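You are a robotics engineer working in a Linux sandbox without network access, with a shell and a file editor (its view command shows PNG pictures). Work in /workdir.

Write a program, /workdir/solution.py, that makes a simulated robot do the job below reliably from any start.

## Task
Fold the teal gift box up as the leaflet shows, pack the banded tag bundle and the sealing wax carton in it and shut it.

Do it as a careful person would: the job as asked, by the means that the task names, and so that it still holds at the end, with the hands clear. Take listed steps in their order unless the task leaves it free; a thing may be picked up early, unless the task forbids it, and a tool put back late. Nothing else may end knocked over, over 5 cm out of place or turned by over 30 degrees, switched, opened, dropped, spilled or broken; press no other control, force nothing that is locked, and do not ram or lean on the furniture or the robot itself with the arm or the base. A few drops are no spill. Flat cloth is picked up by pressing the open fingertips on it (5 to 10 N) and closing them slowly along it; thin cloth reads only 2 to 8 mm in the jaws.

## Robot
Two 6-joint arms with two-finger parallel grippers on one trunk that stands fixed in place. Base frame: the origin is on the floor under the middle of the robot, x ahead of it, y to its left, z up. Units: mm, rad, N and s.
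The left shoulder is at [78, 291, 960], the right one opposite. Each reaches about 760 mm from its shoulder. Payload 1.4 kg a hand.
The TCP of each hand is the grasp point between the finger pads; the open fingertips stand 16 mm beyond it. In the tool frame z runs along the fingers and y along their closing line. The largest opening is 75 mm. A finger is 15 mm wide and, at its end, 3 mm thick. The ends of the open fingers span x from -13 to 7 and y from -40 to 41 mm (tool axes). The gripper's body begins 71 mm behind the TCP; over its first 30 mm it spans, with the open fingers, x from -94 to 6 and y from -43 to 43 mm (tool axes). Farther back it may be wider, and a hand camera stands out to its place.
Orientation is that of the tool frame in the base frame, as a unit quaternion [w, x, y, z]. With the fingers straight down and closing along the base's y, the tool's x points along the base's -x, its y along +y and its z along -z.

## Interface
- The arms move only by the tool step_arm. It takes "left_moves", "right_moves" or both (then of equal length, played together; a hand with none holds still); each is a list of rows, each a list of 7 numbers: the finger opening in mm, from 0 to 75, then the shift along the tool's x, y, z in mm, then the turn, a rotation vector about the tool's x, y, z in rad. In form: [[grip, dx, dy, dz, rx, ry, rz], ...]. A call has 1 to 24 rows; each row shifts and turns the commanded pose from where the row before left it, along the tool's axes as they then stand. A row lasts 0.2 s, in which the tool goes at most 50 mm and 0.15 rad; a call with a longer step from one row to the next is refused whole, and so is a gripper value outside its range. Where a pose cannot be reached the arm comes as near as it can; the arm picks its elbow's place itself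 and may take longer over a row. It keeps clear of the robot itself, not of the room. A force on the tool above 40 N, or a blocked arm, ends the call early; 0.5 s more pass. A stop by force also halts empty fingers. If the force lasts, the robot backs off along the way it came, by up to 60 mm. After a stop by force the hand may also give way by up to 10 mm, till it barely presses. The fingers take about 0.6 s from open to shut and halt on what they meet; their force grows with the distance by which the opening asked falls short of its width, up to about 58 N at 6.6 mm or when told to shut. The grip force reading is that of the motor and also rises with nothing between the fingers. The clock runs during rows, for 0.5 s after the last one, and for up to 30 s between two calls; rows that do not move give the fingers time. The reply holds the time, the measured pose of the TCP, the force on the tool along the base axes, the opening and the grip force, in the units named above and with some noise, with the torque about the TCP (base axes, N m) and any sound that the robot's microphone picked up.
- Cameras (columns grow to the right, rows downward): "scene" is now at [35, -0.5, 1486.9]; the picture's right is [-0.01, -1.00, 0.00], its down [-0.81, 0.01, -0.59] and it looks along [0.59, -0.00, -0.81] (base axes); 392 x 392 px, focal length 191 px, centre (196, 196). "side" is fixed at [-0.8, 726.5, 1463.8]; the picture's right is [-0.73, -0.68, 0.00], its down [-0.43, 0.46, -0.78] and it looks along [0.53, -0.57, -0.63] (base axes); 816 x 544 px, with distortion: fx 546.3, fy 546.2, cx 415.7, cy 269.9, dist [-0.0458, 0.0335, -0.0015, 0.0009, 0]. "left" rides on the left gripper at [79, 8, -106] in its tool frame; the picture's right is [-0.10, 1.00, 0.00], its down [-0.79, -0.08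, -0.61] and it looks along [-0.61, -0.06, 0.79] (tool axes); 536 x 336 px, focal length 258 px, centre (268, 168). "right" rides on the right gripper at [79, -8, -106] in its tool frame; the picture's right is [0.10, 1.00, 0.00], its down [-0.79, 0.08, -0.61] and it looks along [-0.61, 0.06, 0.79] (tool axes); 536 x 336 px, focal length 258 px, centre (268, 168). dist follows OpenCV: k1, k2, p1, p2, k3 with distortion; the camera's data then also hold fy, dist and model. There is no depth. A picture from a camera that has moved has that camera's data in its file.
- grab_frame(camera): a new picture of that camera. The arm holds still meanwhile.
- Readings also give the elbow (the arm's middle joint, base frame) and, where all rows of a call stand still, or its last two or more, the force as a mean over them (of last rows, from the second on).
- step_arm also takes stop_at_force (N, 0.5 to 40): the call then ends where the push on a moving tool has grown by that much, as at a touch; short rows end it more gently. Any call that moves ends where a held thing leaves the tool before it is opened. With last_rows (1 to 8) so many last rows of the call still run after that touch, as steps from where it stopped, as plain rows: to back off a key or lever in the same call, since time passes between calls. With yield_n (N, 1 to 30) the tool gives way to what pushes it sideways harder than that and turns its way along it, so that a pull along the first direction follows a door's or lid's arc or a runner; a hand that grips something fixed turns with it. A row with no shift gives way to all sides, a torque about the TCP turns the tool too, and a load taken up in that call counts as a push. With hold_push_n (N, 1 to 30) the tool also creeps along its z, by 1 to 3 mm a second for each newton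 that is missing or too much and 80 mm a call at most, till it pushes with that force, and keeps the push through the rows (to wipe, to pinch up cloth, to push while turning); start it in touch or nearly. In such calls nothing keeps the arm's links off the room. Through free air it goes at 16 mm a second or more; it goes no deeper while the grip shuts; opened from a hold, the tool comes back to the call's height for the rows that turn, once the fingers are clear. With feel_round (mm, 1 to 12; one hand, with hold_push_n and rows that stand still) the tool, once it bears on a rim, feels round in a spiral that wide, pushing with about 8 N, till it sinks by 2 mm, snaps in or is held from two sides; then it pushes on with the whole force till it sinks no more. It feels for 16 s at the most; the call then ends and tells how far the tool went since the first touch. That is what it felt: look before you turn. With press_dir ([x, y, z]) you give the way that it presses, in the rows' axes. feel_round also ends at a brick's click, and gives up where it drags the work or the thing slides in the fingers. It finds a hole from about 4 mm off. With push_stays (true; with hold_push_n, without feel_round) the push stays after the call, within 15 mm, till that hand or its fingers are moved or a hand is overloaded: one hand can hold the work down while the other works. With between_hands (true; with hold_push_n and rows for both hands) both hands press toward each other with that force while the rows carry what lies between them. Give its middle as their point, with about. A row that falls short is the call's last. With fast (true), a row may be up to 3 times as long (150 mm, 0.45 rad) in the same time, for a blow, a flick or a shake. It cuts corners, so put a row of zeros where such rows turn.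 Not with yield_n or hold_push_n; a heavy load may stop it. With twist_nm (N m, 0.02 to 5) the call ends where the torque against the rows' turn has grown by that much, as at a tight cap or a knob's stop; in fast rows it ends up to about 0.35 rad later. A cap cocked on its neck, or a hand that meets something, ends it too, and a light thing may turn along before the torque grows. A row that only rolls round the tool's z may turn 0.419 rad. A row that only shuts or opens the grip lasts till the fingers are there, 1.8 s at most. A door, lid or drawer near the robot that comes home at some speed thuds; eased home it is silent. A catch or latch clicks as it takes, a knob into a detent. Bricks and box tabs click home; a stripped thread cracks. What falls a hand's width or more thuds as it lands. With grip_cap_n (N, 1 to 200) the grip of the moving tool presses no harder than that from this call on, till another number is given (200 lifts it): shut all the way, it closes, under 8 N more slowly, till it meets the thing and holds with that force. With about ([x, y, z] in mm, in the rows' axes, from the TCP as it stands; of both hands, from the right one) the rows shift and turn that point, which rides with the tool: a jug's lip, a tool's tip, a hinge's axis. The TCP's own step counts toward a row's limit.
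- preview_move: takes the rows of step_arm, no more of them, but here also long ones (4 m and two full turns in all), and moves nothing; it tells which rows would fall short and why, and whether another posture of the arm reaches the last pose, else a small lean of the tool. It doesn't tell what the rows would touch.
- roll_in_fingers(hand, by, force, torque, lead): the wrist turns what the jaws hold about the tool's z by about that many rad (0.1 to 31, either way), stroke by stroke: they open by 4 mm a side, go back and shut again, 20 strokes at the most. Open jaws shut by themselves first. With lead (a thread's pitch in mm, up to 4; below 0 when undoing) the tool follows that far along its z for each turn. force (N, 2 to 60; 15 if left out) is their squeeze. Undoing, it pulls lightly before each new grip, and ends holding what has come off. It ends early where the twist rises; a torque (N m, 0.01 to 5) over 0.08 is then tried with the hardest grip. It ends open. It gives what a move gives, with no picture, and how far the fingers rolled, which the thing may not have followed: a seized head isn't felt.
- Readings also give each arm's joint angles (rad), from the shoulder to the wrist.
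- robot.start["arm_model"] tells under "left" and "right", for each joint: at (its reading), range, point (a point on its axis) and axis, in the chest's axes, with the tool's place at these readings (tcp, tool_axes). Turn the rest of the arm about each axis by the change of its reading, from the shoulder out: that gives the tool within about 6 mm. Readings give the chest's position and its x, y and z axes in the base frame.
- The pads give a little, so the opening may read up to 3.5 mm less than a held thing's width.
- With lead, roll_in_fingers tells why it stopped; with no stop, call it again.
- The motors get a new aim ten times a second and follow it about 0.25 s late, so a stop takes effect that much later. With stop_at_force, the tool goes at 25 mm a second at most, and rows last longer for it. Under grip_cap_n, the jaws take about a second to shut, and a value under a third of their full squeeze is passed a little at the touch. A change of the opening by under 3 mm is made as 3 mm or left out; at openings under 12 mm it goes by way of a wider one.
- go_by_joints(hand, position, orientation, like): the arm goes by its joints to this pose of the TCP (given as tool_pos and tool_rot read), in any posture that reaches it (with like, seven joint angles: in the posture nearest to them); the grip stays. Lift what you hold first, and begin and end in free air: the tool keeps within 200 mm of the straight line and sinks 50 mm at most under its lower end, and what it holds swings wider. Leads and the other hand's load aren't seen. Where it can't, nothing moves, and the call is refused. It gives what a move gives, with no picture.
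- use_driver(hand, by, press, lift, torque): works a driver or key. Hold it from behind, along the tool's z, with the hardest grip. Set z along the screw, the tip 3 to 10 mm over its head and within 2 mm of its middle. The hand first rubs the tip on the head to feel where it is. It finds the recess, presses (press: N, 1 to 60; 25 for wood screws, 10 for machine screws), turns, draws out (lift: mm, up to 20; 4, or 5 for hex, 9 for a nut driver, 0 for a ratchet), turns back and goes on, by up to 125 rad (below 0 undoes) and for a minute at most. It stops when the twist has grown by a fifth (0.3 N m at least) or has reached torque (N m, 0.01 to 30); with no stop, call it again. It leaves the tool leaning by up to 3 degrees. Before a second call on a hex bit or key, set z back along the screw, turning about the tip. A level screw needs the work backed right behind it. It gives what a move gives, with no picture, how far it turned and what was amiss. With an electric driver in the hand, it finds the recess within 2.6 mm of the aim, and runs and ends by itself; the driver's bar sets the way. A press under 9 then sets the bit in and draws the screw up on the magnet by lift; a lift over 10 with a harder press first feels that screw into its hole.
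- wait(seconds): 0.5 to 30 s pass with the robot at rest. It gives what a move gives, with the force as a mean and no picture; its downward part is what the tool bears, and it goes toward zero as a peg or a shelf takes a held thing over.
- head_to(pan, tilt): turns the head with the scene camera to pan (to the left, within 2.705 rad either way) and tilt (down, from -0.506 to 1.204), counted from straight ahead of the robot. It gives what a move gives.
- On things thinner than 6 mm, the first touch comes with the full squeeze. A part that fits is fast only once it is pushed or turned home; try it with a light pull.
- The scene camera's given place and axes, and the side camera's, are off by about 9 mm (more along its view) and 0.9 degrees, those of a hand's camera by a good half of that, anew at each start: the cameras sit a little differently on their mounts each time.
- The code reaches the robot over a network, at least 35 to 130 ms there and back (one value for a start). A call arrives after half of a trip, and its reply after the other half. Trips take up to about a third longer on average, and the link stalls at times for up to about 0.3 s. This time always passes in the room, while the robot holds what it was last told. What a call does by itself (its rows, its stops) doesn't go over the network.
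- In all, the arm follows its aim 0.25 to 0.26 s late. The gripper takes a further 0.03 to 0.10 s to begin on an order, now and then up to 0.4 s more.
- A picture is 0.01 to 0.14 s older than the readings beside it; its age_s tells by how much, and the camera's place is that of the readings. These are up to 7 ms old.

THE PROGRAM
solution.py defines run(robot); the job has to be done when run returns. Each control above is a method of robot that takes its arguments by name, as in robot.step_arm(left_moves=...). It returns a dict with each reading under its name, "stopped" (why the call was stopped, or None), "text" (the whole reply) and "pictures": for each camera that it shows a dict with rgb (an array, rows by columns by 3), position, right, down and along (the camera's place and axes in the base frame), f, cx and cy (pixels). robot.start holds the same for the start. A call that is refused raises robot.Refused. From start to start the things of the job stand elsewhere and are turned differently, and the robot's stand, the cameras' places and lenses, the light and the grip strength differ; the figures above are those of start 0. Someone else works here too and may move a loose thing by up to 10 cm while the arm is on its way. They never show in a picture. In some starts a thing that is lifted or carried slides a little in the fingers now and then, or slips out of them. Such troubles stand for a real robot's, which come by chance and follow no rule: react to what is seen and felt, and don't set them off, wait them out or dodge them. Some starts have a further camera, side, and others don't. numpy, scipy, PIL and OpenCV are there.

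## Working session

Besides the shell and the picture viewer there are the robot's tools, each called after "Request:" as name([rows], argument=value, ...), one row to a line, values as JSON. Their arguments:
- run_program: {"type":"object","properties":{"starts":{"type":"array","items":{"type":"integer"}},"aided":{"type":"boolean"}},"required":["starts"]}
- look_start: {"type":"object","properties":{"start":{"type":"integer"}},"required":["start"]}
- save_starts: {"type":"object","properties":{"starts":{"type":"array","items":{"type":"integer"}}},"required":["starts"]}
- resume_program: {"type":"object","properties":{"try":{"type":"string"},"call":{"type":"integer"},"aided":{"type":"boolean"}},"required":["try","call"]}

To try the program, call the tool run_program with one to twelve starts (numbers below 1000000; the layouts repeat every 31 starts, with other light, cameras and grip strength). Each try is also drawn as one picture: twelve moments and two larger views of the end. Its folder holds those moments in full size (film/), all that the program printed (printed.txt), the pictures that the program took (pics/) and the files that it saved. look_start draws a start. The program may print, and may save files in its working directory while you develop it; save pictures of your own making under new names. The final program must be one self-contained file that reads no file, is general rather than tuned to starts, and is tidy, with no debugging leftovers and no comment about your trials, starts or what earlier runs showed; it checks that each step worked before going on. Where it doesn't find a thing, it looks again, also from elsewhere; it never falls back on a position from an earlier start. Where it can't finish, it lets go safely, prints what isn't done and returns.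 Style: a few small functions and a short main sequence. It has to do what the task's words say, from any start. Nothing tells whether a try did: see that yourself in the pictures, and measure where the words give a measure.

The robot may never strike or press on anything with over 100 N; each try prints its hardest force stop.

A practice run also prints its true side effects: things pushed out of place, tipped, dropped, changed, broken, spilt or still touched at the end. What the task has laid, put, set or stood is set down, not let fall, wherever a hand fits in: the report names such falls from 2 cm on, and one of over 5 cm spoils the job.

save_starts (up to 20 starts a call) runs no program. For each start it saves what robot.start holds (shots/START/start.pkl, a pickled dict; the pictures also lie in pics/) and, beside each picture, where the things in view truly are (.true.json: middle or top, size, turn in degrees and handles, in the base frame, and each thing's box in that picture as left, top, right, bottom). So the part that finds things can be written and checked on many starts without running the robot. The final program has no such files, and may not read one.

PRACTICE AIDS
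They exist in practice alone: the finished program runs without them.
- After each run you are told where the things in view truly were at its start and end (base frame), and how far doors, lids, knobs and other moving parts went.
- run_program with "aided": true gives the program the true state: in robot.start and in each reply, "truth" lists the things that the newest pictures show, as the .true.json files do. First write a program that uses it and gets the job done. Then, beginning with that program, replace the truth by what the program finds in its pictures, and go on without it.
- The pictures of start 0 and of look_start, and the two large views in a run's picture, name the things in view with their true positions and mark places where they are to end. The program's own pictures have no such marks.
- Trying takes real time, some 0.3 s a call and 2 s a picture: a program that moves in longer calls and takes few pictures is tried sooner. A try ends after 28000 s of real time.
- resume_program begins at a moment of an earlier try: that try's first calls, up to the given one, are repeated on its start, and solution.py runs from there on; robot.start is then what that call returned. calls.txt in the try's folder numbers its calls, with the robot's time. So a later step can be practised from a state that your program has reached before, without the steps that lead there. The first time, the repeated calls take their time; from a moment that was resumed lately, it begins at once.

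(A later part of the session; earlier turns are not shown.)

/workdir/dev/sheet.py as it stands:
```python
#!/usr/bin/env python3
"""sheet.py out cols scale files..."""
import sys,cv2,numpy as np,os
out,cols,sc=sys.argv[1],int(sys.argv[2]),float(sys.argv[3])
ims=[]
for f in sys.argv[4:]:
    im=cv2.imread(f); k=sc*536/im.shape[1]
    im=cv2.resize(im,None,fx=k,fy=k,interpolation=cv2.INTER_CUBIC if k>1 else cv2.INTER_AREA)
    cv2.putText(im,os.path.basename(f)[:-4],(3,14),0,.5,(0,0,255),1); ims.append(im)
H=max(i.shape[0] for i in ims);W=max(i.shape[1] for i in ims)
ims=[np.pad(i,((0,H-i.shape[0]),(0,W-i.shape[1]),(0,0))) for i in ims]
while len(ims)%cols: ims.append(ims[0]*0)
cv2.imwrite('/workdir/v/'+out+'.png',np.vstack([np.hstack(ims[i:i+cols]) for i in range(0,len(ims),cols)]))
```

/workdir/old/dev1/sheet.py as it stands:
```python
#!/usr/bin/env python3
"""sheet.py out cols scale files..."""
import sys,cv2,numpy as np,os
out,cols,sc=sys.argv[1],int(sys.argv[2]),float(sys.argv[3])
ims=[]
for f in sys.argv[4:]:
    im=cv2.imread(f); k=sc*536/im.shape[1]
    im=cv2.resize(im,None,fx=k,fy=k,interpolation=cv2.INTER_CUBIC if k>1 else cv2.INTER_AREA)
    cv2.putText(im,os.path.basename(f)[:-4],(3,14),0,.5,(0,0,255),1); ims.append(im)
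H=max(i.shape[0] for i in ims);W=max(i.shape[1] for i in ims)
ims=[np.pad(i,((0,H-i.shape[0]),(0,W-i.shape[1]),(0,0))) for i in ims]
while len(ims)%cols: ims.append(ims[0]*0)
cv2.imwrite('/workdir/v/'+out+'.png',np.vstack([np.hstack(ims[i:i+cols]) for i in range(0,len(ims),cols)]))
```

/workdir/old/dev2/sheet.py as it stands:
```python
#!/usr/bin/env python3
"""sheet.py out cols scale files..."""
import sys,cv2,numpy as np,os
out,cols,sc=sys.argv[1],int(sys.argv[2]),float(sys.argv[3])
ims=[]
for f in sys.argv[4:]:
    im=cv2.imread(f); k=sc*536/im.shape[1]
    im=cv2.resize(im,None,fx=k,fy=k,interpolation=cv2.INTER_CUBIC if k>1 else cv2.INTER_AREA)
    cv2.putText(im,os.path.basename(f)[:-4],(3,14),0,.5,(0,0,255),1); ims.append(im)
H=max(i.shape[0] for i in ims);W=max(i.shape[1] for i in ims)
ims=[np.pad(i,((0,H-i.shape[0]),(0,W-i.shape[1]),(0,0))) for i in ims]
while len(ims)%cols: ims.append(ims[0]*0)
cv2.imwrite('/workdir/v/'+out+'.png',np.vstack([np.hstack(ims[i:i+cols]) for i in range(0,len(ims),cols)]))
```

```bash
cd /workdir; for s in 9 12; do echo "#### $s"; awk '/== fold top/{f=1} f' runs/051_start$s/log.txt | cut -c1-190 | awk '/MARK lock_front/{exit} 1' | sed 's/ E\[[^]]*\]//' | head -100; done
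```

```text
#### 9
== fold top
  > fold_move l al0 pi10 fl1 le0 s0.11 c0.02 pair0.11
145 276s look l 64/65 d[-1 3 -1]  | 
146 279s   l above+land e[-5 2 -6] g74/0 o0.35  
147 281s   l grip e[-4 -1 -6] g68/9   
149 287s   l fold+free e[1 -0 -0] g75/0   inner=16 top=3
150 287s look l 60/61 d[2 -1 -0] W top:7/3 | 
  > fold_move l al0 pi10 fl1 le0 s0.11 c0.02 pair0.11
151 291s   l above+land e[-7 1 -5] g74/0 o0.75  
152 293s   l grip e[-6 1 -6] g69/14   
154 299s   l fold+free e[1 1 1] g74/0   inner=37
155 299s look l 62/66 d[1 1 -0] W inner:27/37 top:16/5 | 
  > fold_move l al-15 pi0 fl1 le0 s0.13 c0.01 pair0.13
159 302s look l 66/70 d[0 1 -1] W inner:28/37 top:15/5 | 
160 306s   l above+land e[-2 1 -5] g74/0 o0.82  
161 308s   l grip e[-3 9 -4] g37/6   inner=66 top=12
163 314s   l fold+free e[1 0 1] g75/0   inner=38 top=42
164 314s look l 82/94 d[-1 1 -0] W inner:42/38 top:38/42 | 
  > fold_move l al0 pi0 fl1 le0 s0.04 c0.10 pair0.04
165 317s   l above+land e[1 2 -4] g75/0   
167 327s   l fold+more+free e[-0 1 -1] g75/0   inner=43 top=52
168 327s look l 86/97 d[-0 -1 -0] W inner:54/43 top:41/52 | 
168 327s MARK fold 
== fold front
  > fold_move l al0 pi0 fl1 le0 s0.14 c0.00 pair0.14
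169 331s   l above+land e[-2 0 -5] g74/0 o0.73  
170 332s   l grip e[-0 -1 -6] g65/9   top=54 box[392 108 4]
   !171 stopped: stopped in row 13 (left hand): the held thing left the tool; the commanded pose 
171 336s   l fold+free e[-2 -7 -71] g50/1   inner=46 top=59 front=19 box[392 116 4]
173 338s look l 101/117 d[-0 -10 0] W inner:51/43 top:43/52 | inner=43 top=52 front=16 box[393 120 4]
  > fold_move l al0 pi0 fl1 le0 s0.14 c0.00 pair0.14
177 342s look l 110/123 d[-2 -1 -0] W inner:49/43 top:45/52 | 
178 345s   l above+land e[-2 1 -5] g74/0 o0.61  
179 347s   l grip e[-2 1 -5] g66/10   top=66
181 353s   l fold+free e[-1 2 -0] g75/0   inner=36 top=52 front=33 far=77
182 353s look l 101/113 d[2 2 1] W inner:44/36 top:43/52 | 
  > fold_move l al0 pi0 fl1 le0 s0.10 c0.04 pair0.10
183 357s   l above+land e[-2 0 -4] g74/0 o0.66  inner=38
184 360s   l grip e[-2 4 -5] g59/2   inner=40 front=39
186 366s   l fold+free e[-1 -0 -1] g75/0   top=48 front=36 near=74 far=73
187 366s look l 102/115 d[-1 1 0] W top:43/48 | 
  > fold_move l al0 pi0 fl1 le0 s0.09 c0.05 pair0.09
188 370s   l above+land e[-2 -0 -4] g75/0 o0.66  top=50
189 372s   l grip e[-1 2 -4] g61/1   front=38 box[393 116 4]
191 378s   l fold+free e[-1 1 -1] g75/0   inner=38
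192 378s look l 106/116 d[0 1 -0] W top:43/49 | 
192 378s MARK fold 
== lock_front
== roll_over
  > roll_move r al-12 pi-10 fl0 s0.09 c0.03 pair0.07
  > pinch_move l si-1 al40 pi30 fl1 ti0 s0.06 c0.06 pair0.00
== straighten
  > pinch_move l si1 al40 pi0 fl0 ti0 s0.13 c0.00 pair0.13
196 386s look l 88/97 d[-2 -2 1] W top:43/49 | 
197 387s   l above+down e[-1 2 -3] g41/0   
198 389s   l grip e[-3 4 -5] g2/30   front=32 ffe=83 far=89 box[389 116 5]
199 390s   l hold e[-4 3 -6] g2/29   
200 391s MARK straighten ffe=72 far=81
205 399s look r 77/94 d[7 3 2] W front:37/32 | 
207 404s   l above+down e[-1 -2 1] g40/0   
208 405s   l grip e[0 -2 2] g5/3   nfe=76 front=30 near=84 box[394 116 6]
209 407s   l hold e[-2 1 -0] g2/33   nfe=84 near=89
210 407s look r 78/96 d[1 4 -0] W nfe:71/84 front:35/28 near:74/89 | 
212 411s   r above+near+push e[-0 7 10] g54/1  h[0 -3 1] nfe=88 top=46 front=72 ffe=86 far=74
214 414s   r bear e[-3 22 17] g36/6  h[0 -2 0] inner=48 front=83 ffe=110 far=77
216 418s   r roll e[-4 14 30] g10/29  h[0 -2 0] nfe=98 inner=35 top=57 front=91 ffe=125 far=84
218 421s   r pinch e[-2 13 31] g0/42  h[0 -1 0] nfe=90 top=72 front=89 ffe=93 far=87
221 428s look r 83/102 d[-5 -7 -0] W inner:49/44 top:45/52 near:76/82 | nfe=80 inner=44 top=52 front=50 near=82 ffe=80 far=81
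221 428s MARK roll_over 
== roll_over
  > roll_move r al-12 pi-10 fl0 s0.10 c0.03 pair0.06
  > pinch_move l si-1 al40 pi30 fl1 ti0 s0.05 c0.09 pair0.00
== straighten
  > pinch_move l si1 al40 pi0 fl0 ti0 s0.13 c0.00 pair0.13
224 433s look l 101/111 d[4 2 0] W inner:48/44 top:45/52 | 
225 435s   l above+down e[-1 -2 0] g40/0   
226 436s   l grip e[-3 1 -3] g5/2   ffe=82 far=84 box[385 114 5]
227 438s   l hold e[-4 1 -4] g2/33   front=48 ffe=87 far=90
228 439s MARK straighten ffe=79 far=81
232 443s look r 79/99 d[2 -4 -0] W inner:48/43 top:46/52 | 
234 448s   l above+down e[-4 -1 0] g40/0   
235 450s   l grip e[-1 -1 1] g2/52   nfe=87 near=90 box[389 114 5]
236 451s   l hold e[-3 3 -2] g2/34   
237 451s look r 78/97 d[-0 1 0] W nfe:79/87 inner:48/43 top:46/52 near:82/90 | 
239 455s   r above+near+push e[-1 9 14] g54/0  h[1 -3 1] nfe=89 inner=40 top=45 front=86 ffe=98 far=79
241 458s   r bear e[-7 12 -0] g36/2  h[1 -2 1] inner=63 top=67 front=83 ffe=89 far=89
243 462s   r roll e[-7 4 -7] g17/33  h[1 -2 1] inner=99 top=71 front=89
245 464s   r pinch e[-2 6 -5] g9/54  h[4 -2 1] inner=104 top=76 front=90 box[395 116 7]
248 468s look r 74/77 d[-8 2 -0] W inner:95/102 top:85/77 | inner=102
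248 468s MARK roll_over 
  > click_move l fl0 pi0 le0 s0.13 c0.00 pair0.13
   SURPRISE {'ffe': 75, 'nfe': 78}
253 476s look l 57/93 d[4 3 -0]  W nfe:78/90 inner:95/102 top:87/77 ffe:75/90 | 
   !254 heard: click, click
254 484s   l above+press+free e[-1 2 -4] g36/0   inner=90 top=89
255 484s look l 56/92 d[-0 -0 0]  W nfe:79/90 inner:95/90 ffe:75/90 | 
#### 12
== fold top
  > fold_move l al0 pi0 fl1 le0 s0.13 c0.00 pair0.13
171 335s look l 64/68 d[-0 1 -1]  | 
172 338s   l above+land e[-2 0 -5] g74/0 o0.15  
173 340s   l grip e[-2 -0 -5] g69/8   
175 346s   l fold+free e[-1 3 1] g75/0   top=5 far=66 ffe=79 box[438 183 -9]
176 346s look l 64/67 d[-5 -5 -0] W far:70/66 ffe:74/79 | 
  > fold_move l al0 pi0 fl1 le0 s0.14 c0.00 pair0.14
177 350s   l above+land e[-1 -1 -5] g74/0 o0.29  
178 351s   l grip e[-1 -1 -5] g65/11   
180 357s   l fold+free e[0 2 -0] g75/0   top=13 inner=2 far=68 box[441 195 -8]
181 357s look l 60/64 d[-5 -13 -0] W inner:7/2 ffe:74/79 | 
  > fold_move l al0 pi0 fl1 le0 s0.14 c0.00 pair0.14
182 361s   l above+land e[-2 -1 -5] g75/0 o0.22  
183 363s   l grip e[-2 1 -6] g68/17   
185 369s   l fold+free e[-1 3 -1] g75/0   top=21 box[445 210 -6]
186 369s look l 62/65 d[-5 -14 -0] W top:15/21 inner:11/3 ffe:74/79 | 
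  > fold_move l al0 pi0 fl1 le0 s0.14 c0.00 pair0.14
187 373s   l above+land e[-1 0 -5] g75/0 o-0.04  
188 374s   l level e[-2 -1 -6] g75/0 o0.71  
189 376s   l grip e[-1 -1 -6] g67/13   
191 382s   l fold+free e[-0 3 0] g75/0   top=27 inner=3 box[448 227 -4]
192 382s look l 62/67 d[-7 -17 -0] W top:19/27 inner:15/3 ffe:74/79 | 
  > fold_move l al0 pi0 fl1 le0 s0.14 c0.00 pair0.14
193 386s   l above+land e[-2 -1 -6] g75/0 o0.21  
194 388s   l grip e[-1 1 -6] g53/5   top=34 inner=8
196 393s   l fold+free e[-0 3 2] g75/0   top=46 box[456 243 -3]
197 393s look l 49/69 d[-9 -10 -0]  W top:28/46 inner:39/8 ffe:74/80 | 
  > fold_move l al0 pi0 fl1 le0 s0.08 c0.06 pair0.08
198 398s   l above+land e[-2 4 -5] g75/0   far=73
200 408s   l fold+more+free e[-0 2 -2] g74/0   top=79
201 408s look l 67/85 d[-6 -11 -0] W top:42/79 inner:46/9 ffe:74/80 | 
201 408s MARK fold 
== fold front
  > fold_move l al0 pi0 fl1 le0 s0.14 c0.00 pair0.14
202 411s   l above+land e[-1 -0 -6] g74/0 o0.35  
203 413s   l grip e[-0 -0 -6] g62/8   top=88
205 419s   l fold+free e[1 3 -0] g75/0   front=19 top=79
206 419s look l 66/115 d[2 -1 0] W front:43/19 top:39/79 inner:40/8 | 
206 419s MARK fold 
== lock_front
  > pinch_move l si-1 al0 pi0 fl1 ti0 s0.13 c0.00 pair0.00
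206 419s SHIFT [457 254 -2] -> [457 134 34] 
210 434s look l 76/109 d[0 -1 -0] W front:44/19 top:35/79 inner:42/8 | 
211 438s   l above+down e[0 3 2] g39/0   
212 441s   l grip e[1 3 0] g2/35   near=83
213 442s   l hold e[1 3 0] g2/35   
216 447s look l 84/113 d[2 1 -0] W front:43/19 top:36/79 inner:41/8 | box[455 123 33]
== roll_over
  > roll_move r al0 pi-30 fl0 s0.04 c0.06 pair0.04
  > pinch_move l si1 al40 pi-30 fl0 ti0 s0.07 c0.06 pair0.00
== straighten
  > pinch_move l si-1 al20 pi0 fl1 ti0 s0.14 c0.00 pair0.14
217 450s   l above+down e[-1 0 0] g40/0   
218 452s   l grip e[0 1 1] g5/2   
219 453s   l hold e[2 1 0] g2/34   near=89 front=12
220 454s MARK straighten near=82 front=14
225 462s look r 30/81 BAD d[0 0 0] W front:43/14 top:36/79 inner:41/8 | 
226 462s look r 54/88 d[4 24 -0] W front:42/14 top:38/79 inner:40/8 | 
228 469s   l above+down e[-2 3 0] g40/0   
229 471s   l grip e[-0 0 2] g3/23   far=90 box[452 119 32]
230 472s   l hold e[-4 5 -4] g2/35   
231 472s look r 27/70 BAD d[0 0 0] W front:42/13 top:38/79 inner:40/8 far:73/90 | 
232 472s look r 38/67 d[12 1 0] W front:42/13 top:38/79 inner:40/8 far:74/90 | 
234 480s   r above+near+push e[-3 21 19] g54/0  h[-1 -2 0] front=10 top=106 inner=11
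236 484s   r bear e[-8 22 -3] g35/0  h[-2 -1 -0] nfe=88 front=-0 top=137 inner=14 far=92 ffe=88
238 487s   r roll e[-7 12 7] g17/29  h[-2 -1 -0] nfe=81 top=130 inner=8 ffe=90
240 489s   r pinch e[-6 -0 22] g2/56  h[-2 -0 -0] nfe=74 top=108
243 496s look r 58/81 d[-5 5 0] W near:76/80 nfe:78/74 front:40/12 top:53/81 inner:61/9 far:75/83 | front=12 top=81 far=83 ffe=80
243 496s MARK roll_over 
== roll_over
  > roll_move r al12 pi-30 fl0 s0.04 c0.07 pair0.04
  > pinch_move l si1 al40 pi-30 fl0 ti0 s0.04 c0.09 pair0.00
== straighten
  > pinch_move l si-1 al40 pi0 fl1 ti0 s0.14 c0.00 pair0.14
246 503s look l 61/150 BAD d[0 0 0] W near:76/80 nfe:78/74 front:40/12 top:53/81 inner:61/9 far:75/83 | 
247 503s look l 53/115 BAD d[0 0 0] W near:76/80 nfe:78/74 front:40/12 top:53/81 inner:61/9 far:75/83 | 
251 517s look s 236/262 d[0 -6 0]  | 
  > pinch_move l si-1 al40 pi0 fl1 ti0 s0.13 c0.00 pair0.13
254 521s look l 73/101 d[-3 -2 0] W front:34/12 top:49/81 inner:65/9 | 
255 523s   l above+down e[-0 0 0] g40/0   
256 525s   l grip e[1 1 -1] g4/2   near=85
257 526s   l hold e[1 0 -1] g2/34   near=90 front=8
258 528s MARK straighten near=82
263 535s look r 43/82 d[0 -0 0] W front:35/8 top:49/81 inner:66/9 | 
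265 541s   l above+down e[-1 0 -2] g40/0   
266 543s   l grip e[-0 3 -4] g6/0   box[445 115 32]
267 544s   l hold e[-3 6 -8] g2/35   far=90
268 544s look r 22/62 BAD d[0 0 0] W front:35/8 top:49/81 inner:66/9 far:82/90 | 
269 544s look r 46/65 d[10 18 -0] W front:33/8 top:51/81 inner:65/9 far:82/90 | 
271 552s   r above+near+push e[0 18 18] g54/0  h[-2 -4 -1] front=16 top=107 inner=10
273 555s   r bear e[-8 26 -9] g34/0  h[-2 -4 -1] nfe=100 front=-0 top=153 inner=15 ffe=103
275 558s   r roll e[-9 15 -13] g0/43  h[-2 -4 -1] near=80 nfe=109 front=2 top=156 inner=18 ffe=112
277 560s   r pinch e[-4 8 -12] g0/43  h[-2 -4 -1] near=78
280 568s look r 63/85 d[-3 8 -0] W nfe:78/74 front:30/8 top:57/93 inner:62/8 far:77/82 | nfe=74 front=8 top=93 inner=8 far=82 ffe=80 box[450 111 33]
280 568s MARK roll_over 
== roll_over
  > roll_move r al12 pi-30 fl0 s0.04 c0.07 pair0.04
  > pinch_move l si1 al40 pi-30 fl0 ti0 s0.04 c0.09 pair0.00
== straighten
```

```bash
cd /workdir; for s in 2 5 19 23 27 21 25; do echo "#### $s"; awk '/== fold front/{f=1} f' runs/051_start$s/log.txt | grep -E 'roll_move|r above\+near|r bear|r roll|r pinch|MARK roll|MARK fold|pinch_move l si.* ti0 s.* pair0.00' -A0 | grep -v '^--' | grep -v 'pinch_move'| cut -c1-170 | head -26; done
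```

```text
#### 2
199 405s MARK fold 
  > roll_move r al0 pi0 fl0 s0.13 c0.00 pair0.09
229 459s   r above+near+push e[1 8 13] g54/1  h[1 -3 0] near=90 nfe=89 front=74 top=51 far=75 ffe=88
231 462s   r bear e[2 24 17] g37/10  h[1 -2 -0] front=85 top=53 far=79 inner=37 ffe=110
233 466s   r roll e[0 16 30] g16/27  h[1 -2 -0] nfe=97 front=91 top=66 far=92 ffe=120
235 467s   r pinch e[0 12 35] g0/40  h[2 -2 2] nfe=90 front=88 top=64 far=87 inner=33 ffe=89
239 475s MARK roll_over 
  > roll_move r al0 pi0 fl0 s0.13 c0.00 pair0.07
258 508s   r above+near+push e[1 13 22] g54/0  h[0 -3 0] nfe=90 front=86 top=50 far=79 inner=30 ffe=98
260 512s   r bear e[1 29 35] g35/0  h[1 -2 0] front=91 top=87 far=89 inner=24 ffe=93
262 515s   r roll e[4 25 23] g0/20  h[1 -2 0] front=87 inner=42 ffe=89
264 518s   r pinch e[4 29 9] g0/19  h[1 -2 0] inner=53
267 525s MARK roll_over 
  > roll_move r al0 pi0 fl0 s0.14 c0.00 pair0.07
285 555s   r above+near+push e[5 15 26] g53/0  h[1 -3 0] nfe=89 front=76 top=52 far=78 inner=30 ffe=86
287 558s   r bear e[4 40 37] g34/0  h[1 -3 0] front=90 top=63 far=86 ffe=110
289 561s   r roll e[6 31 6] g0/29  h[1 -2 0] front=88 top=91 far=90 inner=53 ffe=90
291 564s   r pinch e[3 29 7] g0/29  h[1 -2 0] 
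294 571s MARK roll_over 
  > roll_move r al0 pi0 fl0 s0.14 c0.00 pair0.07
312 601s   r above+near+push e[5 16 25] g54/0  h[0 -3 0] nfe=89 front=76 top=52 far=78 inner=30 ffe=87
314 605s   r bear e[5 39 36] g35/0  h[0 -2 0] front=90 top=64 far=86 ffe=110
316 608s   r roll e[6 31 7] g0/40  h[0 -2 0] front=88 top=89 far=90 inner=54 ffe=90
318 611s   r pinch e[3 29 7] g0/40  h[0 -1 -0] 
321 618s MARK roll_over 
#### 5
251 509s MARK fold 
  > roll_move r al-12 pi-20 fl0 s0.06 c0.05 pair0.05
281 559s   r above+near+push e[1 13 14] g55/1  h[1 -3 0] nfe=90 front=88 far=78 ffe=89
283 562s   r bear e[-4 20 13] g36/4  h[2 -2 0] front=90 far=82 inner=90 ffe=106
285 566s   r roll e[-4 10 32] g13/30  h[2 -2 0] nfe=110 top=3 far=84 inner=100
287 568s   r pinch e[-4 8 29] g5/58  h[1 -1 -0] nfe=90 top=11 far=90 inner=140 ffe=90
290 572s MARK roll_over 
#### 19
233 480s MARK fold 
  > roll_move r al12 pi-40 fl0 s0.01 c0.09 pair0.03
253 512s   r above+near+push e[2 18 34] g54/0  h[-1 -3 0] near=74 front=47 top=89 ffe=86
255 516s   r bear e[14 14 25] g35/0  h[-2 -3 -0] nfe=93 near=88 front=44 top=110
257 519s   r roll e[2 5 -5] g0/22  h[-2 -3 -0] nfe=99 near=82 front=0 top=157 inner=9 ffe=102
259 521s   r pinch e[3 3 2] g0/22  h[-2 -1 -0] nfe=97 near=79 front=7 top=148 ffe=98
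262 529s MARK roll_over 
  > roll_move r al0 pi-40 fl0 s0.03 c0.08 pair0.04
281 560s   r above+near+push e[-2 22 34] g54/0  h[-1 -3 0] front=9
283 563s   r bear e[-2 23 14] g35/0  h[-1 -2 0] front=-0 top=103
285 566s   r roll e[-1 15 -1] g0/29  h[-2 -2 -0] nfe=72 top=119 inner=6
287 569s   r pinch e[3 6 -3] g0/29  h[-1 -2 0] nfe=68 front=7 top=91 inner=4
290 577s MARK roll_over 
  > roll_move r al0 pi-40 fl0 s0.03 c0.08 pair0.03
309 609s   r above+near+push e[-1 23 34] g54/0  h[-2 0 0] front=4 top=73 inner=4
311 612s   r bear e[-15 2 -17] g36/0  h[-2 1 0] nfe=70 near=80 front=2 top=55 inner=1 far=91
313 616s   r roll e[-8 1 -16] g6/32  h[-4 1 -0] nfe=92 front=6 box[437 196 3]
315 619s   r pinch e[-14 -3 -2] g0/52  h[-7 4 2] back=5 nfe=94 front=4 box[432 199 1]
318 626s MARK roll_over 
  > roll_move r al0 pi-40 fl0 s0.03 c0.08 pair0.04
337 659s   r above+near+push e[0 24 35] g54/0  h[-1 -3 0] front=8 top=73 inner=4
339 663s   r bear e[-15 2 -18] g34/0  h[-2 -3 0] front=2 top=55 inner=1
341 666s   r roll e[-8 -1 -15] g5/32  h[-5 -4 0] fbe=9 nfe=91 near=78 front=11 box[430 194 4]
343 669s   r pinch e[-18 -0 -8] g1/52  h[-9 -2 1] fw=2 back=2 fbe=14 nfe=95 near=81 front=2 far=92 box[423 200 0]
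346 676s MARK roll_over 
#### 23
299 601s MARK fold 
  > roll_move r al0 pi-30 fl0 s0.05 c0.06 pair0.04
325 650s   r above+near+push e[-0 14 17] g54/1  h[-1 -2 -0] nfe=93 front=84 near=74 ffe=89
327 654s   r bear e[-6 24 15] g36/2  h[-1 -1 -0] nfe=106 inner=82 front=90 near=77
329 657s   r roll e[0 13 34] g0/5  h[-0 -1 -0] nfe=92 inner=84 top=11 near=79 ffe=99
331 660s   r pinch e[2 12 33] g0/5  h[-1 -0 -0] inner=86 ffe=90
334 666s MARK roll_over 
  > roll_move r al0 pi-30 fl0 s0.05 c0.06 pair0.03
354 704s   r above+near+push e[-2 16 17] g54/0  h[-1 -3 0] nfe=92 inner=83 front=88 near=77 ffe=90
356 707s   r bear e[-3 23 17] g36/0  h[2 -2 3] nfe=88 inner=93 front=84 near=81
360 715s MARK roll_over 
  > roll_move r al0 pi-30 fl0 s0.05 c0.06 pair0.03
380 749s   r above+near+push e[-3 14 14] g54/0  h[-1 -1 -0] nfe=92 inner=83 front=88 near=78 ffe=90
382 752s   r bear e[-6 19 16] g34/0  h[3 -1 3] nfe=88 inner=95 front=85 near=80
386 760s MARK roll_over 
  > roll_move r al0 pi-30 fl0 s0.05 c0.06 pair0.03
405 790s   r above+near+push e[-2 14 17] g54/0  h[-0 -1 0] nfe=90 inner=84 front=86 near=78 ffe=89
407 794s   r bear e[-5 21 16] g34/1  h[3 -1 3] inner=95 near=81
411 802s MARK roll_over 
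#### 27
250 487s MARK fold 
  > roll_move r al12 pi-30 fl0 s0.04 c0.07 pair0.05
285 546s   r above+near+push e[-1 18 29] g54/0  h[-3 -4 -0] front=3 inner=31 ffe=69 far=91
287 549s   r bear e[-5 25 17] g35/0  h[-3 -4 -1] top=62 front=-0 inner=40
289 553s   r roll e[-11 -2 -13] g10/30  h[-10 -9 -1] nfe=84 near=78 top=54 front=11 inner=27 far=88 box[429 140 0]
291 556s   r pinch e[-4 5 -1] g0/39  h[-16 -11 3] nfe=74 near=76 box[420 144 -3]
294 562s MARK roll_over 
  > roll_move r al12 pi-30 fl0 s0.04 c0.07 pair0.05
323 617s   r above+near+push e[-1 22 35] g54/0  h[-2 -2 0] top=45 front=2 inner=31 far=91
325 620s   r bear e[-18 -6 -16] g35/0  h[-2 0 0] nfe=68 inner=23 box[436 185 -5]
327 624s   r roll e[-12 -5 -13] g9/30  h[-5 -0 0] nfe=90 near=77 front=5
329 627s   r pinch e[-23 12 1] g2/50  h[-11 2 2] back=4 fbe=48 nfe=97 near=80 front=8 far=89 box[424 190 -7]
332 634s MARK roll_over 
  > roll_move r al12 pi-40 fl0 s0.02 c0.09 pair0.04
352 672s   r above+near+push e[-3 25 40] g54/0  h[-2 1 0] top=45 front=4 inner=31 far=91
354 675s   r bear e[-6 10 2] g36/0  h[-2 1 0] nfe=61 near=92 top=40 front=0 inner=28
356 678s   r roll e[-15 3 -14] g0/38  h[-2 1 0] nfe=42 near=82 front=3
358 681s   r pinch e[-3 9 -1] g0/39  h[-2 2 0] nfe=57
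361 688s MARK roll_over 
  > roll_move r al0 pi-40 fl0 s0.03 c0.08 pair0.04
388 741s   r above+near+push e[-3 24 35] g54/0  h[-1 -4 0] top=46 front=7 inner=31
390 745s   r bear e[-20 4 -15] g34/0  h[-1 -3 -0] nfe=62 near=78 top=32 inner=23
392 748s   r roll e[-12 -2 -14] g3/50  h[-3 -4 -0] nfe=88 near=76
394 750s   r pinch e[-23 4 -12] g0/48  h[-9 -2 -0] nfe=98 near=77 front=2 far=92 box[432 182 -9]
397 757s MARK roll_over 
#### 21
234 495s MARK fold 
  > roll_move r al-12 pi-20 fl0 s0.06 c0.05 pair0.04
255 531s   r above+near+push e[-1 8 10] g54/1  h[1 -2 -0] near=91 nfe=89 top=70 front=66 ffe=84 far=74
257 535s   r bear e[-4 17 11] g37/14  h[1 -2 -0] inner=20 top=92 front=61 ffe=101 far=89
259 539s   r roll e[1 16 26] g18/29  h[4 -2 -1] nfe=120 inner=12 front=77 ffe=90 box[418 154 1]
261 541s   r pinch e[4 -7 22] g0/44  h[4 -1 -1] nfe=87 inner=10 top=97 front=44 ffe=81 far=84
264 549s MARK roll_over 
  > roll_move r al12 pi-40 fl0 s0.03 c0.09 pair0.04
287 585s   r above+near+push e[-2 23 37] g54/0  h[-1 -2 0] top=81 front=8 ffe=72
289 588s   r bear e[-4 30 16] g34/0  h[-1 -2 0] inner=18 top=92 front=-0
291 592s   r roll e[-15 14 -12] g0/44  h[-1 -2 0] nfe=36 inner=14 top=75 front=8
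293 594s   r pinch e[-6 11 -8] g0/44  h[-1 -1 0] nfe=55 top=70
296 602s MARK roll_over 
  > roll_move r al12 pi-10 fl0 s0.05 c0.03 pair0.05
312 634s   r above+near+push e[8 2 15] g54/0  h[1 1 0] nfe=57 inner=18 top=97 front=5 box[409 155 2]
314 637s   r bear e[-1 11 -3] g36/0  h[1 2 -0] nfe=90 inner=24 top=132 front=-0 ffe=90
316 640s   r roll e[-3 9 -6] g0/44  h[1 1 -0] nfe=100 top=144 ffe=98
318 643s   r pinch e[-5 5 1] g0/44  h[1 2 -0] nfe=95 top=134 front=5 ffe=95 far=79
321 650s MARK roll_over 
  > roll_move r al-12 pi0 fl0 s0.12 c0.01 pair0.06
372 761s   r above+near+push e[8 11 25] g56/0  h[1 -2 0] top=90
374 764s   r bear e[8 25 14] g34/0  h[1 -2 0] inner=19 top=106 front=-0
376 767s   r roll e[2 7 -6] g0/24  h[1 -2 0] inner=15 top=80 front=5 ffe=59
378 770s   r pinch e[2 9 -3] g0/24  h[1 -1 -0] top=78
381 777s MARK roll_over 
#### 25
256 513s MARK fold 
  > roll_move r al12 pi-40 fl0 s0.01 c0.09 pair0.04
276 543s   r above+near+push e[3 14 23] g54/0  h[-1 -2 0] near=76 nfe=95 top=31 front=82 ffe=89
278 546s   r bear e[4 29 35] g36/0  h[-0 -2 -0] near=80 nfe=109 top=49 front=91 inner=34 ffe=100
280 549s   r roll e[4 13 34] g0/6  h[-0 -1 -0] near=82 top=53 ffe=106
282 552s   r pinch e[6 12 33] g0/6  h[-1 -1 0] top=47 inner=45 ffe=90
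285 559s MARK roll_over 
  > roll_move r al12 pi-40 fl0 s0.02 c0.09 pair0.04
304 587s   r above+near+push e[-0 25 35] g54/0  h[-1 -1 -0] near=80 front=52
306 590s   r bear e[1 49 37] g34/0  h[-0 -2 2] near=81 front=48 inner=70
310 598s MARK roll_over 
  > roll_move r al12 pi-40 fl0 s0.02 c0.09 pair0.04
345 672s   r above+near+push e[0 21 27] g54/0  h[-1 -4 0] top=37 front=8 inner=68
347 675s   r bear e[-1 29 11] g34/0  h[-2 -4 -0] top=35 front=-0 inner=90
349 678s   r roll e[-0 12 -2] g0/8  h[-1 -3 0] front=6 inner=63
351 681s   r pinch e[-1 9 -7] g0/8  h[-2 -3 -0] nfe=63 top=32 front=9 inner=59
354 688s MARK roll_over 
  > roll_move r al12 pi-40 fl0 s0.02 c0.09 pair0.03
381 742s   r above+near+push e[0 21 28] g54/0  h[-1 -3 0] nfe=72 top=36 front=5 inner=64
383 746s   r bear e[0 22 8] g34/0  h[-2 -2 0] nfe=69 top=30 front=-0 inner=81
385 749s   r roll e[6 10 -1] g0/23  h[-2 -2 -0] near=86 nfe=75 front=6 inner=64
387 752s   r pinch e[-0 9 -8] g0/23  h[-2 -2 0] near=82 nfe=64
390 759s MARK roll_over 
```

```bash
cd /workdir; R=runs/051_start2; ls $R | grep -E '^d(2|3)' | tr '\n' ' '; python3 dev/sheet.py s2 4 1.2 $R/d229_r_push.jpg $R/d231_r_bear.jpg $R/d233_r_roll.jpg $R/d235_r_pinch.jpg $R/d258_r_push.jpg $R/d260_r_bear.jpg $R/d285_r_push.jpg $R/d287_r_bear.jpg; awk '/== fold front/{f=1} f' $R/log.txt | cut -c1-170 | head -75 | tail -42
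```

```text
d229_r_push.jpg d231_r_bear.jpg d233_r_roll.jpg d235_r_pinch.jpg d258_r_push.jpg d260_r_bear.jpg d262_r_roll.jpg d264_r_pinch.jpg d285_r_push.jpg d287_r_bear.jpg d289_r_roll.jpg d291_r_pinch.jpg d312_r_push.jpg d314_r_bear.jpg d316_r_roll.jpg d318_r_pinch.jpg == straighten
  > pinch_move l si1 al40 pi0 fl0 ti0 s0.12 c0.00 pair0.12
213 432s look l 95/110 d[1 -2 0] E[5 8 2] W top:43/56 inner:40/30 | 
214 434s   l above+down e[2 -1 3] g40/0   
215 436s   l grip e[-4 -0 -3] g3/27   front=29 far=88 ffe=82 box[389 84 -15]
216 437s   l hold e[-5 -2 -4] g2/32   
217 439s MARK straighten far=82 ffe=72
222 446s look r 113/125 d[5 3 3] E[6 8 2] W front:35/29 top:46/56 inner:39/30 | 
224 452s   l above+down e[0 -0 -0] g40/0   
225 454s   l grip e[3 -2 1] g3/33   near=89 nfe=82 front=26 box[397 82 -15]
226 455s   l hold e[2 0 -1] g2/32   
227 455s look r 115/132 d[-4 3 -0] E[2 5 1] W near:80/89 nfe:73/82 front:33/26 top:46/56 inner:39/30 | 
229 459s   r above+near+push e[1 8 13] g54/1  h[1 -3 0] near=90 nfe=89 front=74 top=51 far=75 ffe=88
231 462s   r bear e[2 24 17] g37/10  h[1 -2 -0] front=85 top=53 far=79 inner=37 ffe=110
233 466s   r roll e[0 16 30] g16/27  h[1 -2 -0] nfe=97 front=91 top=66 far=92 ffe=120
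   !234 stopped: stopped in row 3 (right hand): the held thing left the tool; the commanded pose 
235 467s   r pinch e[0 12 35] g0/40  h[2 -2 2] nfe=90 front=88 top=64 far=87 inner=33 ffe=89
239 475s look r 90/127 d[-2 -3 -0] E[5 8 0] W near:76/82 front:54/49 top:41/57 inner:44/33 | near=82 nfe=80 front=49 top=57 far=82 ffe=80
239 475s MARK roll_over 
== roll_over
  > roll_move r al0 pi0 fl0 s0.13 c0.00 pair0.07
  > pinch_move l si-1 al40 pi30 fl1 ti0 s0.05 c0.09 pair0.00
== straighten
  > pinch_move l si1 al40 pi0 fl0 ti0 s0.12 c0.00 pair0.12
242 483s look l 81/102 d[2 -0 -0] E[3 8 1] W top:41/57 inner:45/33 | 
243 485s   l above+down e[1 -2 1] g40/0   
244 487s   l grip e[-5 -1 -6] g2/46   front=48 far=89 ffe=86 box[392 83 -14]
245 488s   l hold e[-6 -2 -7] g2/32   
246 490s MARK straighten far=82 ffe=80
251 495s look r 100/129 d[3 -1 1] E[7 8 1] W front:52/48 top:42/57 inner:43/32 | 
253 501s   l above+down e[-2 -3 -2] g40/0   
254 503s   l grip e[0 -4 -1] g4/2   near=86 nfe=83 box[400 82 -13]
255 504s   l hold e[-0 -1 -2] g2/32   near=90 nfe=87 box[396 81 -14]
256 504s look r 101/132 d[-5 -2 -0] E[7 10 1] W near:82/90 nfe:79/87 top:43/57 inner:43/32 | 
258 508s   r above+near+push e[1 13 22] g54/0  h[0 -3 0] nfe=90 front=86 top=50 far=79 inner=30 ffe=98
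260 512s   r bear e[1 29 35] g35/0  h[1 -2 0] front=91 top=87 far=89 inner=24 ffe=93
262 515s   r roll e[4 25 23] g0/20  h[1 -2 0] front=87 inner=42 ffe=89
264 518s   r pinch e[4 29 9] g0/19  h[1 -2 0] inner=53
267 525s look r 114/128 d[4 6 -0] E[5 9 1] W near:76/82 top:46/57 inner:42/33 | near=82 nfe=77 front=40 top=57 far=81 inner=33 ffe=76 box[395 77 -15]
267 525s MARK roll_over 
== roll_over
  > roll_move r al0 pi0 fl0 s0.14 c0.00 pair0.07
```

View /workdir/v/s2.png

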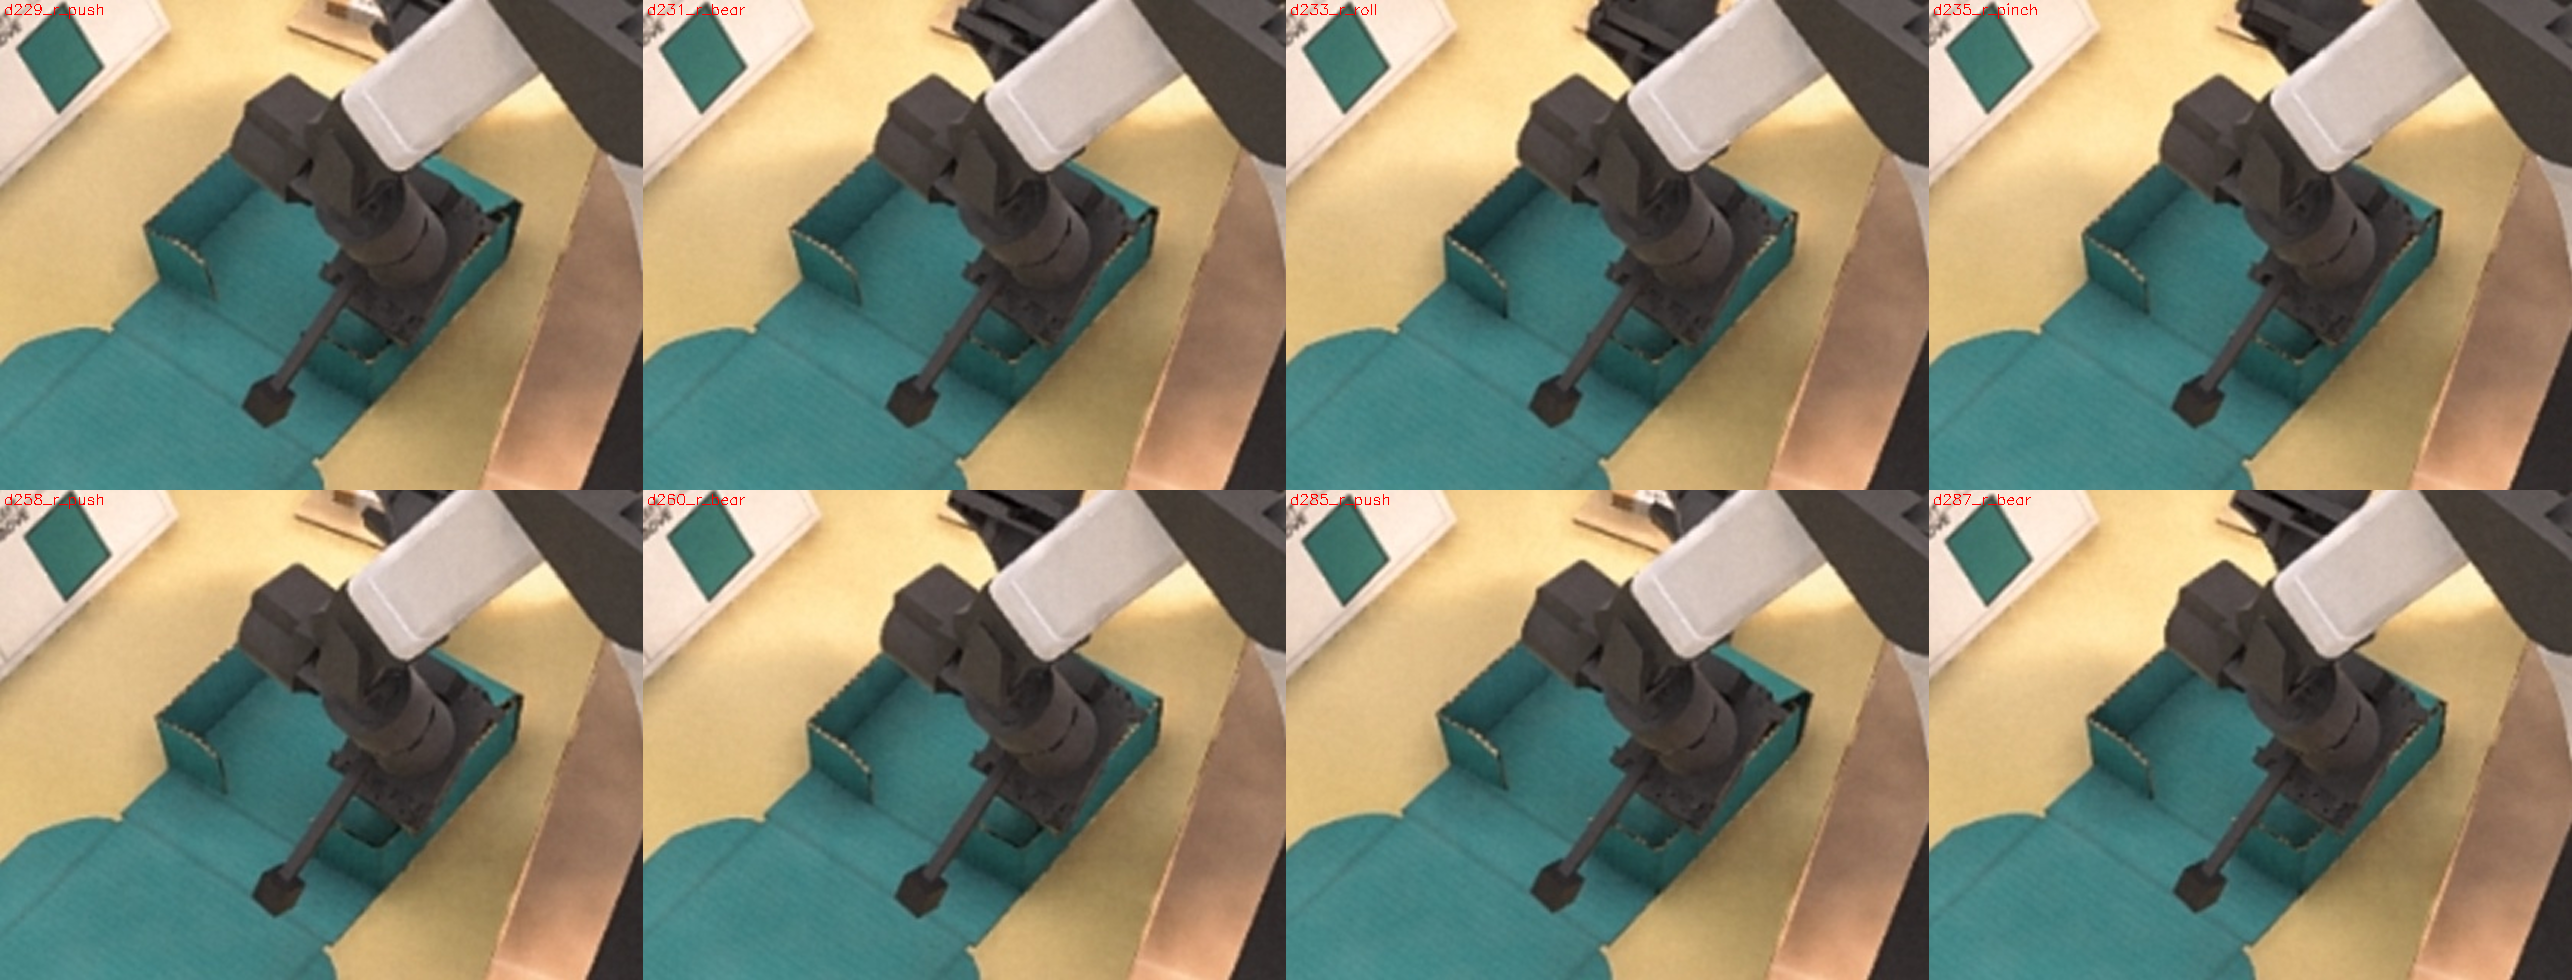

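```bash
cd /workdir; cat src/a_geo.py
```

```text
"""Fold the teal mailer box, pack the tag bundle and the wax carton in it, and shut it.

Lengths are in mm, angles in degrees unless they are joint angles or rotation vectors.
The box's frame lies on the table under the middle of its base: u (x) runs from the near
side to the far side, v (y) from the front wall to the lid, z up.
"""
from contextlib import suppress
from functools import lru_cache
from itertools import product

import cv2
import numpy as np
from numpy.linalg import inv, norm
from scipy.ndimage import binary_opening, distance_transform_edt, gaussian_filter, map_coordinates, maximum_filter

LEFT, RIGHT = 'left', 'right'
HANDS = (LEFT, RIGHT)
OTHER = {LEFT: RIGHT, RIGHT: LEFT}
TABLE = 750.


class Trouble(Exception):
    """A step that could not be done."""


# ---------------------------------------------------------------- geometry

def vec(*a):
    return np.array(a, float)


def rot(v):
    return cv2.Rodrigues(np.array(v, float))[0]


def rotvec(R):
    return cv2.Rodrigues(np.ascontiguousarray(R))[0].ravel()


def sin(a):
    return np.sin(np.radians(a))


def cos(a):
    return np.cos(np.radians(a))


def spin(angles, axis):
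    """Turns by any array of angles (rad) about one axis."""
    K, a = np.cross(np.eye(3), axis), np.asarray(angles)[..., None, None]
    return np.eye(3) + np.sin(a) * K + (1 - np.cos(a)) * (K @ K)


def pose(p=(0, 0, 0), R=np.eye(3)):
    T = np.zeros((*R.shape[:-2], 4, 4))
    T[..., :3, :3], T[..., :3, 3], T[..., 3, 3] = R, p, 1
    return T


def nudge(six):
    return pose(six[:3], rot(six[3:]))


def flat_pose(x, y, yaw, z=TABLE):
    return pose(np.stack(np.broadcast_arrays(x, y, z), -1), spin(np.radians(yaw), (0, 0, 1)))


def apply(T, points):
    points = np.asarray(points, float)
    if points.ndim == 1:
        return T[..., :3, :3] @ points + T[..., :3, 3]
    return points @ T[..., :3, :3].swapaxes(-1, -2) + T[..., None, :3, 3]


def leaning(lean, toward):
    """The turn that swings downward fingers by `lean` toward the heading `toward`."""
    return rot(np.radians(lean) * vec(sin(toward), -cos(toward), 0))


def hand_axes(closing, lean=0, toward=0, pitch=0):
    """Fingers down with the tool's y along the heading `closing`, pitched about that line, then leant."""
    down = rot((0, 0, np.radians(closing - 90))) @ np.diag([-1., 1, -1])
    return leaning(lean, toward) @ down @ rot((0, np.radians(pitch), 0))


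# ---------------------------------------------------------------- the arms

TIP = 16.
FINGERTIPS = (0, 0, TIP)
STICTION = vec(4, 10, 8, 6, 6, 5) / 1000        # rad by which each joint trails its aim
STIFFNESS = vec(80, 80, 80, 10, 10, 10)         # N m per rad
LOW = vec(-2.583, -1.536, .035, -1.536, .035, -2.059)
HIGH = vec(3.019, 2.059, 3.054, 1.536, 3.107, 2.059)
SIDE = {LEFT: 1, RIGHT: -1}
SHOULDER = {h: vec(60, 300 * SIDE[h], 960) for h in HANDS}
LINKS = np.array([(20, 0, 0), (0, 0, 264), (-60, 0, 245), (0, 0, 73.9), (0, 0, 0), (44, 0, 166.4)])


def chain(hand, q):
    """The place and axis of each joint, and the tool's pose. Like all that follows, it takes many postures at once."""
    axes = np.array([(0, 0, -SIDE[hand]), (0, 1, 0), (0, 1, 0), (0, 1, 0), (-SIDE[hand], 0, 0), (0, 0, -SIDE[hand])], float)
    p, R, places, lines = SHOULDER[hand] + 0 * q[..., :3], np.eye(3), [], []
    for j, (axis, link) in enumerate(zip(axes, LINKS)):
        R = R @ spin(q[..., j] - np.pi / 2 * (j == 4), axis)
        places.append(p)
        lines.append(R @ axis)
        p = p + R @ link
    return np.stack(places, -2), np.stack(lines, -2), pose(p, R)


def forward(hand, q):
    return chain(hand, q)[2]


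def backward(hand, T):
    """The joint angles for a pose of the tool."""
    wx, wy, wz = np.moveaxis(apply(T, -LINKS[5]) - SHOULDER[hand], -1, 0)
    heading = np.arctan2(wy, wx)
    M = np.moveaxis(spin(-heading, (0, 0, 1)) @ T[..., :3, :3], (-2, -1), (0, 1))
    pitch = np.arctan2(M[0, 2], M[2, 2]) % (2 * np.pi)
    x, z = np.hypot(wx, wy) - 20 - 73.9 * np.sin(pitch), wz - 73.9 * np.cos(pitch)
    upper, fore = 264, np.hypot(60, 245)
    bend = np.arccos(np.clip((x * x + z * z - upper ** 2 - fore ** 2) / (2 * upper * fore), -1, 1))
    shoulder = np.arctan2(x, z) - np.arctan2(fore * np.sin(bend), upper + fore * np.cos(bend))
    elbow = bend + np.arctan2(60, 245)
    return np.stack([-SIDE[hand] * heading, shoulder, elbow, pitch - shoulder - elbow,
                     np.pi / 2 + SIDE[hand] * np.arcsin(np.clip(M[1, 2], -1, 1)), -SIDE[hand] * np.arctan2(M[1, 0], M[1, 1])], -1)


def joint_room(q):
    """How far (rad) the joints are from their stops and the arm from being stretched out."""
    return np.minimum(np.minimum(q - LOW, HIGH - q).min(-1), (q[..., 2] - .5) / 2)


def turned(T, vectors):
    return (T[..., :3, :3] @ np.asarray(vectors, float)[..., None])[..., 0]


def pushing(hand, q, point, force):
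    """The joint angles to ask for so that a point of the tool, staying where it is at q, pushes with that force."""
    places, lines, T = chain(hand, q)
    levers = (turned(T, point) + T[..., :3, 3])[..., None, :] - places
    return q + (np.cross(lines, levers) * force[..., None, :]).sum(-1) / 1000 / STIFFNESS


def weight_torques(hand, q):
    """Roughly what the arm's weight asks of its joints (N m)."""
    places, lines, T = chain(hand, q)
    middles = np.stack([(places[..., 1, :] + places[..., 2, :]) / 2, (places[..., 2, :] + places[..., 3, :]) / 2,
                        places[..., 4, :], apply(T, (-44, 0, -71))], -2)
    borne = np.triu(np.tile(vec(1.2, 1, .5, .7) * .00981, (3, 1)))
    return -np.cross(lines[..., 1:4, :], borne @ middles - borne.sum(1)[:, None] * places[..., 1:4, :])[..., 2]


@lru_cache(None)
def hand_balls(opening, coarse=False):
    """Balls (x, y, z, radius) in the tool's frame that fill the hand and its camera."""
    balls = [(x, y, -86, 17) for x in (-79, -56, -33, -10) for y in (-28, 0, 28)] + [(x, y, -79, 8) for x in (-86, -2) for y in (-35, 35)]
    balls += [(-44, 0, z, 33) for z in (-115, -140, -166)] + [(x, 0, -115, 9) for x in range(0, 80, 15)] + [(88, 0, -117, 22)]
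    slices = ((14, -7, 3), (8, -12, 4), (0, -18, 5), (-10, -25, 7), (-22, -33, 10), (-35, -42, 16), (-48, -52, 20), (-62, -60, 20))
    for z, rear, thick in slices[::2] if coarse else slices:
        r = thick / 2 + .5
        for x, side in product(np.linspace(rear + r, 7.5 - r, 2 if coarse else max(2, int((7 - rear) / max(thick, 6)) + 1)), (-1, 1)):
            balls.append((x, side * (opening + thick) / 2, z, r))
    return np.array(balls, float)


def with_radii(points, radii):
    return np.concatenate([points, np.broadcast_to(radii, points.shape[:-1])[..., None]], -1)


def moved(T, balls):
    return with_radii(apply(T, balls[:, :3]), balls[:, 3])


def arm_balls(hand, q, opening, coarse=True):
    """Balls in the base frame that fill the whole arm: 7 for the upper arm, 9 for forearm and wrist, then the hand."""
    places, lines, T = chain(hand, q)
    _, shoulder, elbow, wrist, yaw, _ = np.moveaxis(places, -2, 0)
    along, across = (wrist - elbow) / np.hypot(60, 245), lines[..., 2, :]
    bent = elbow + 36 * along + 50 * np.cross(along, across)
    links = [a + (b - a) * t for a, b in ((shoulder, elbow), (bent, wrist)) for t in np.linspace(0, 1, 7)]
    links = np.stack([*links, wrist, yaw + 40 * np.cross(yaw - wrist, across) / 73.9], -2)
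    return np.concatenate([with_radii(links, [37] * 14 + [42, 36]), moved(T, hand_balls(round(opening), coarse))], -2)


def gap(a, b):
    """The least distance between two sets of balls."""
    squares = (a[..., :3] ** 2).sum(-1)[..., None] + (b[..., :3] ** 2).sum(-1)[..., None, :] - 2 * a[..., :3] @ b[..., :3].swapaxes(-1, -2)
    return (np.sqrt(abs(squares)) - a[..., :, None, 3] - b[..., None, :, 3]).min((-1, -2))


def body_room(hand, balls):
    """By how much an arm keeps more than the needed distance from the robot's platform and from itself."""
    x, y, z, r = np.moveaxis(balls[..., 14:, :], -1, 0)
    platform = norm(np.maximum([x - 156, abs(y) - 412, abs(z - 826) - 34], 0), axis=0) - r
    foot, hand_part = np.array([(*SHOULDER[hand][:2], z, 45) for z in (880, 920, 960)]), balls[..., 16:, :]
    return np.minimum(platform.min(-1) - 22, np.minimum(gap(hand_part, balls[..., :7, :]), gap(hand_part, foot)) - 20)
```

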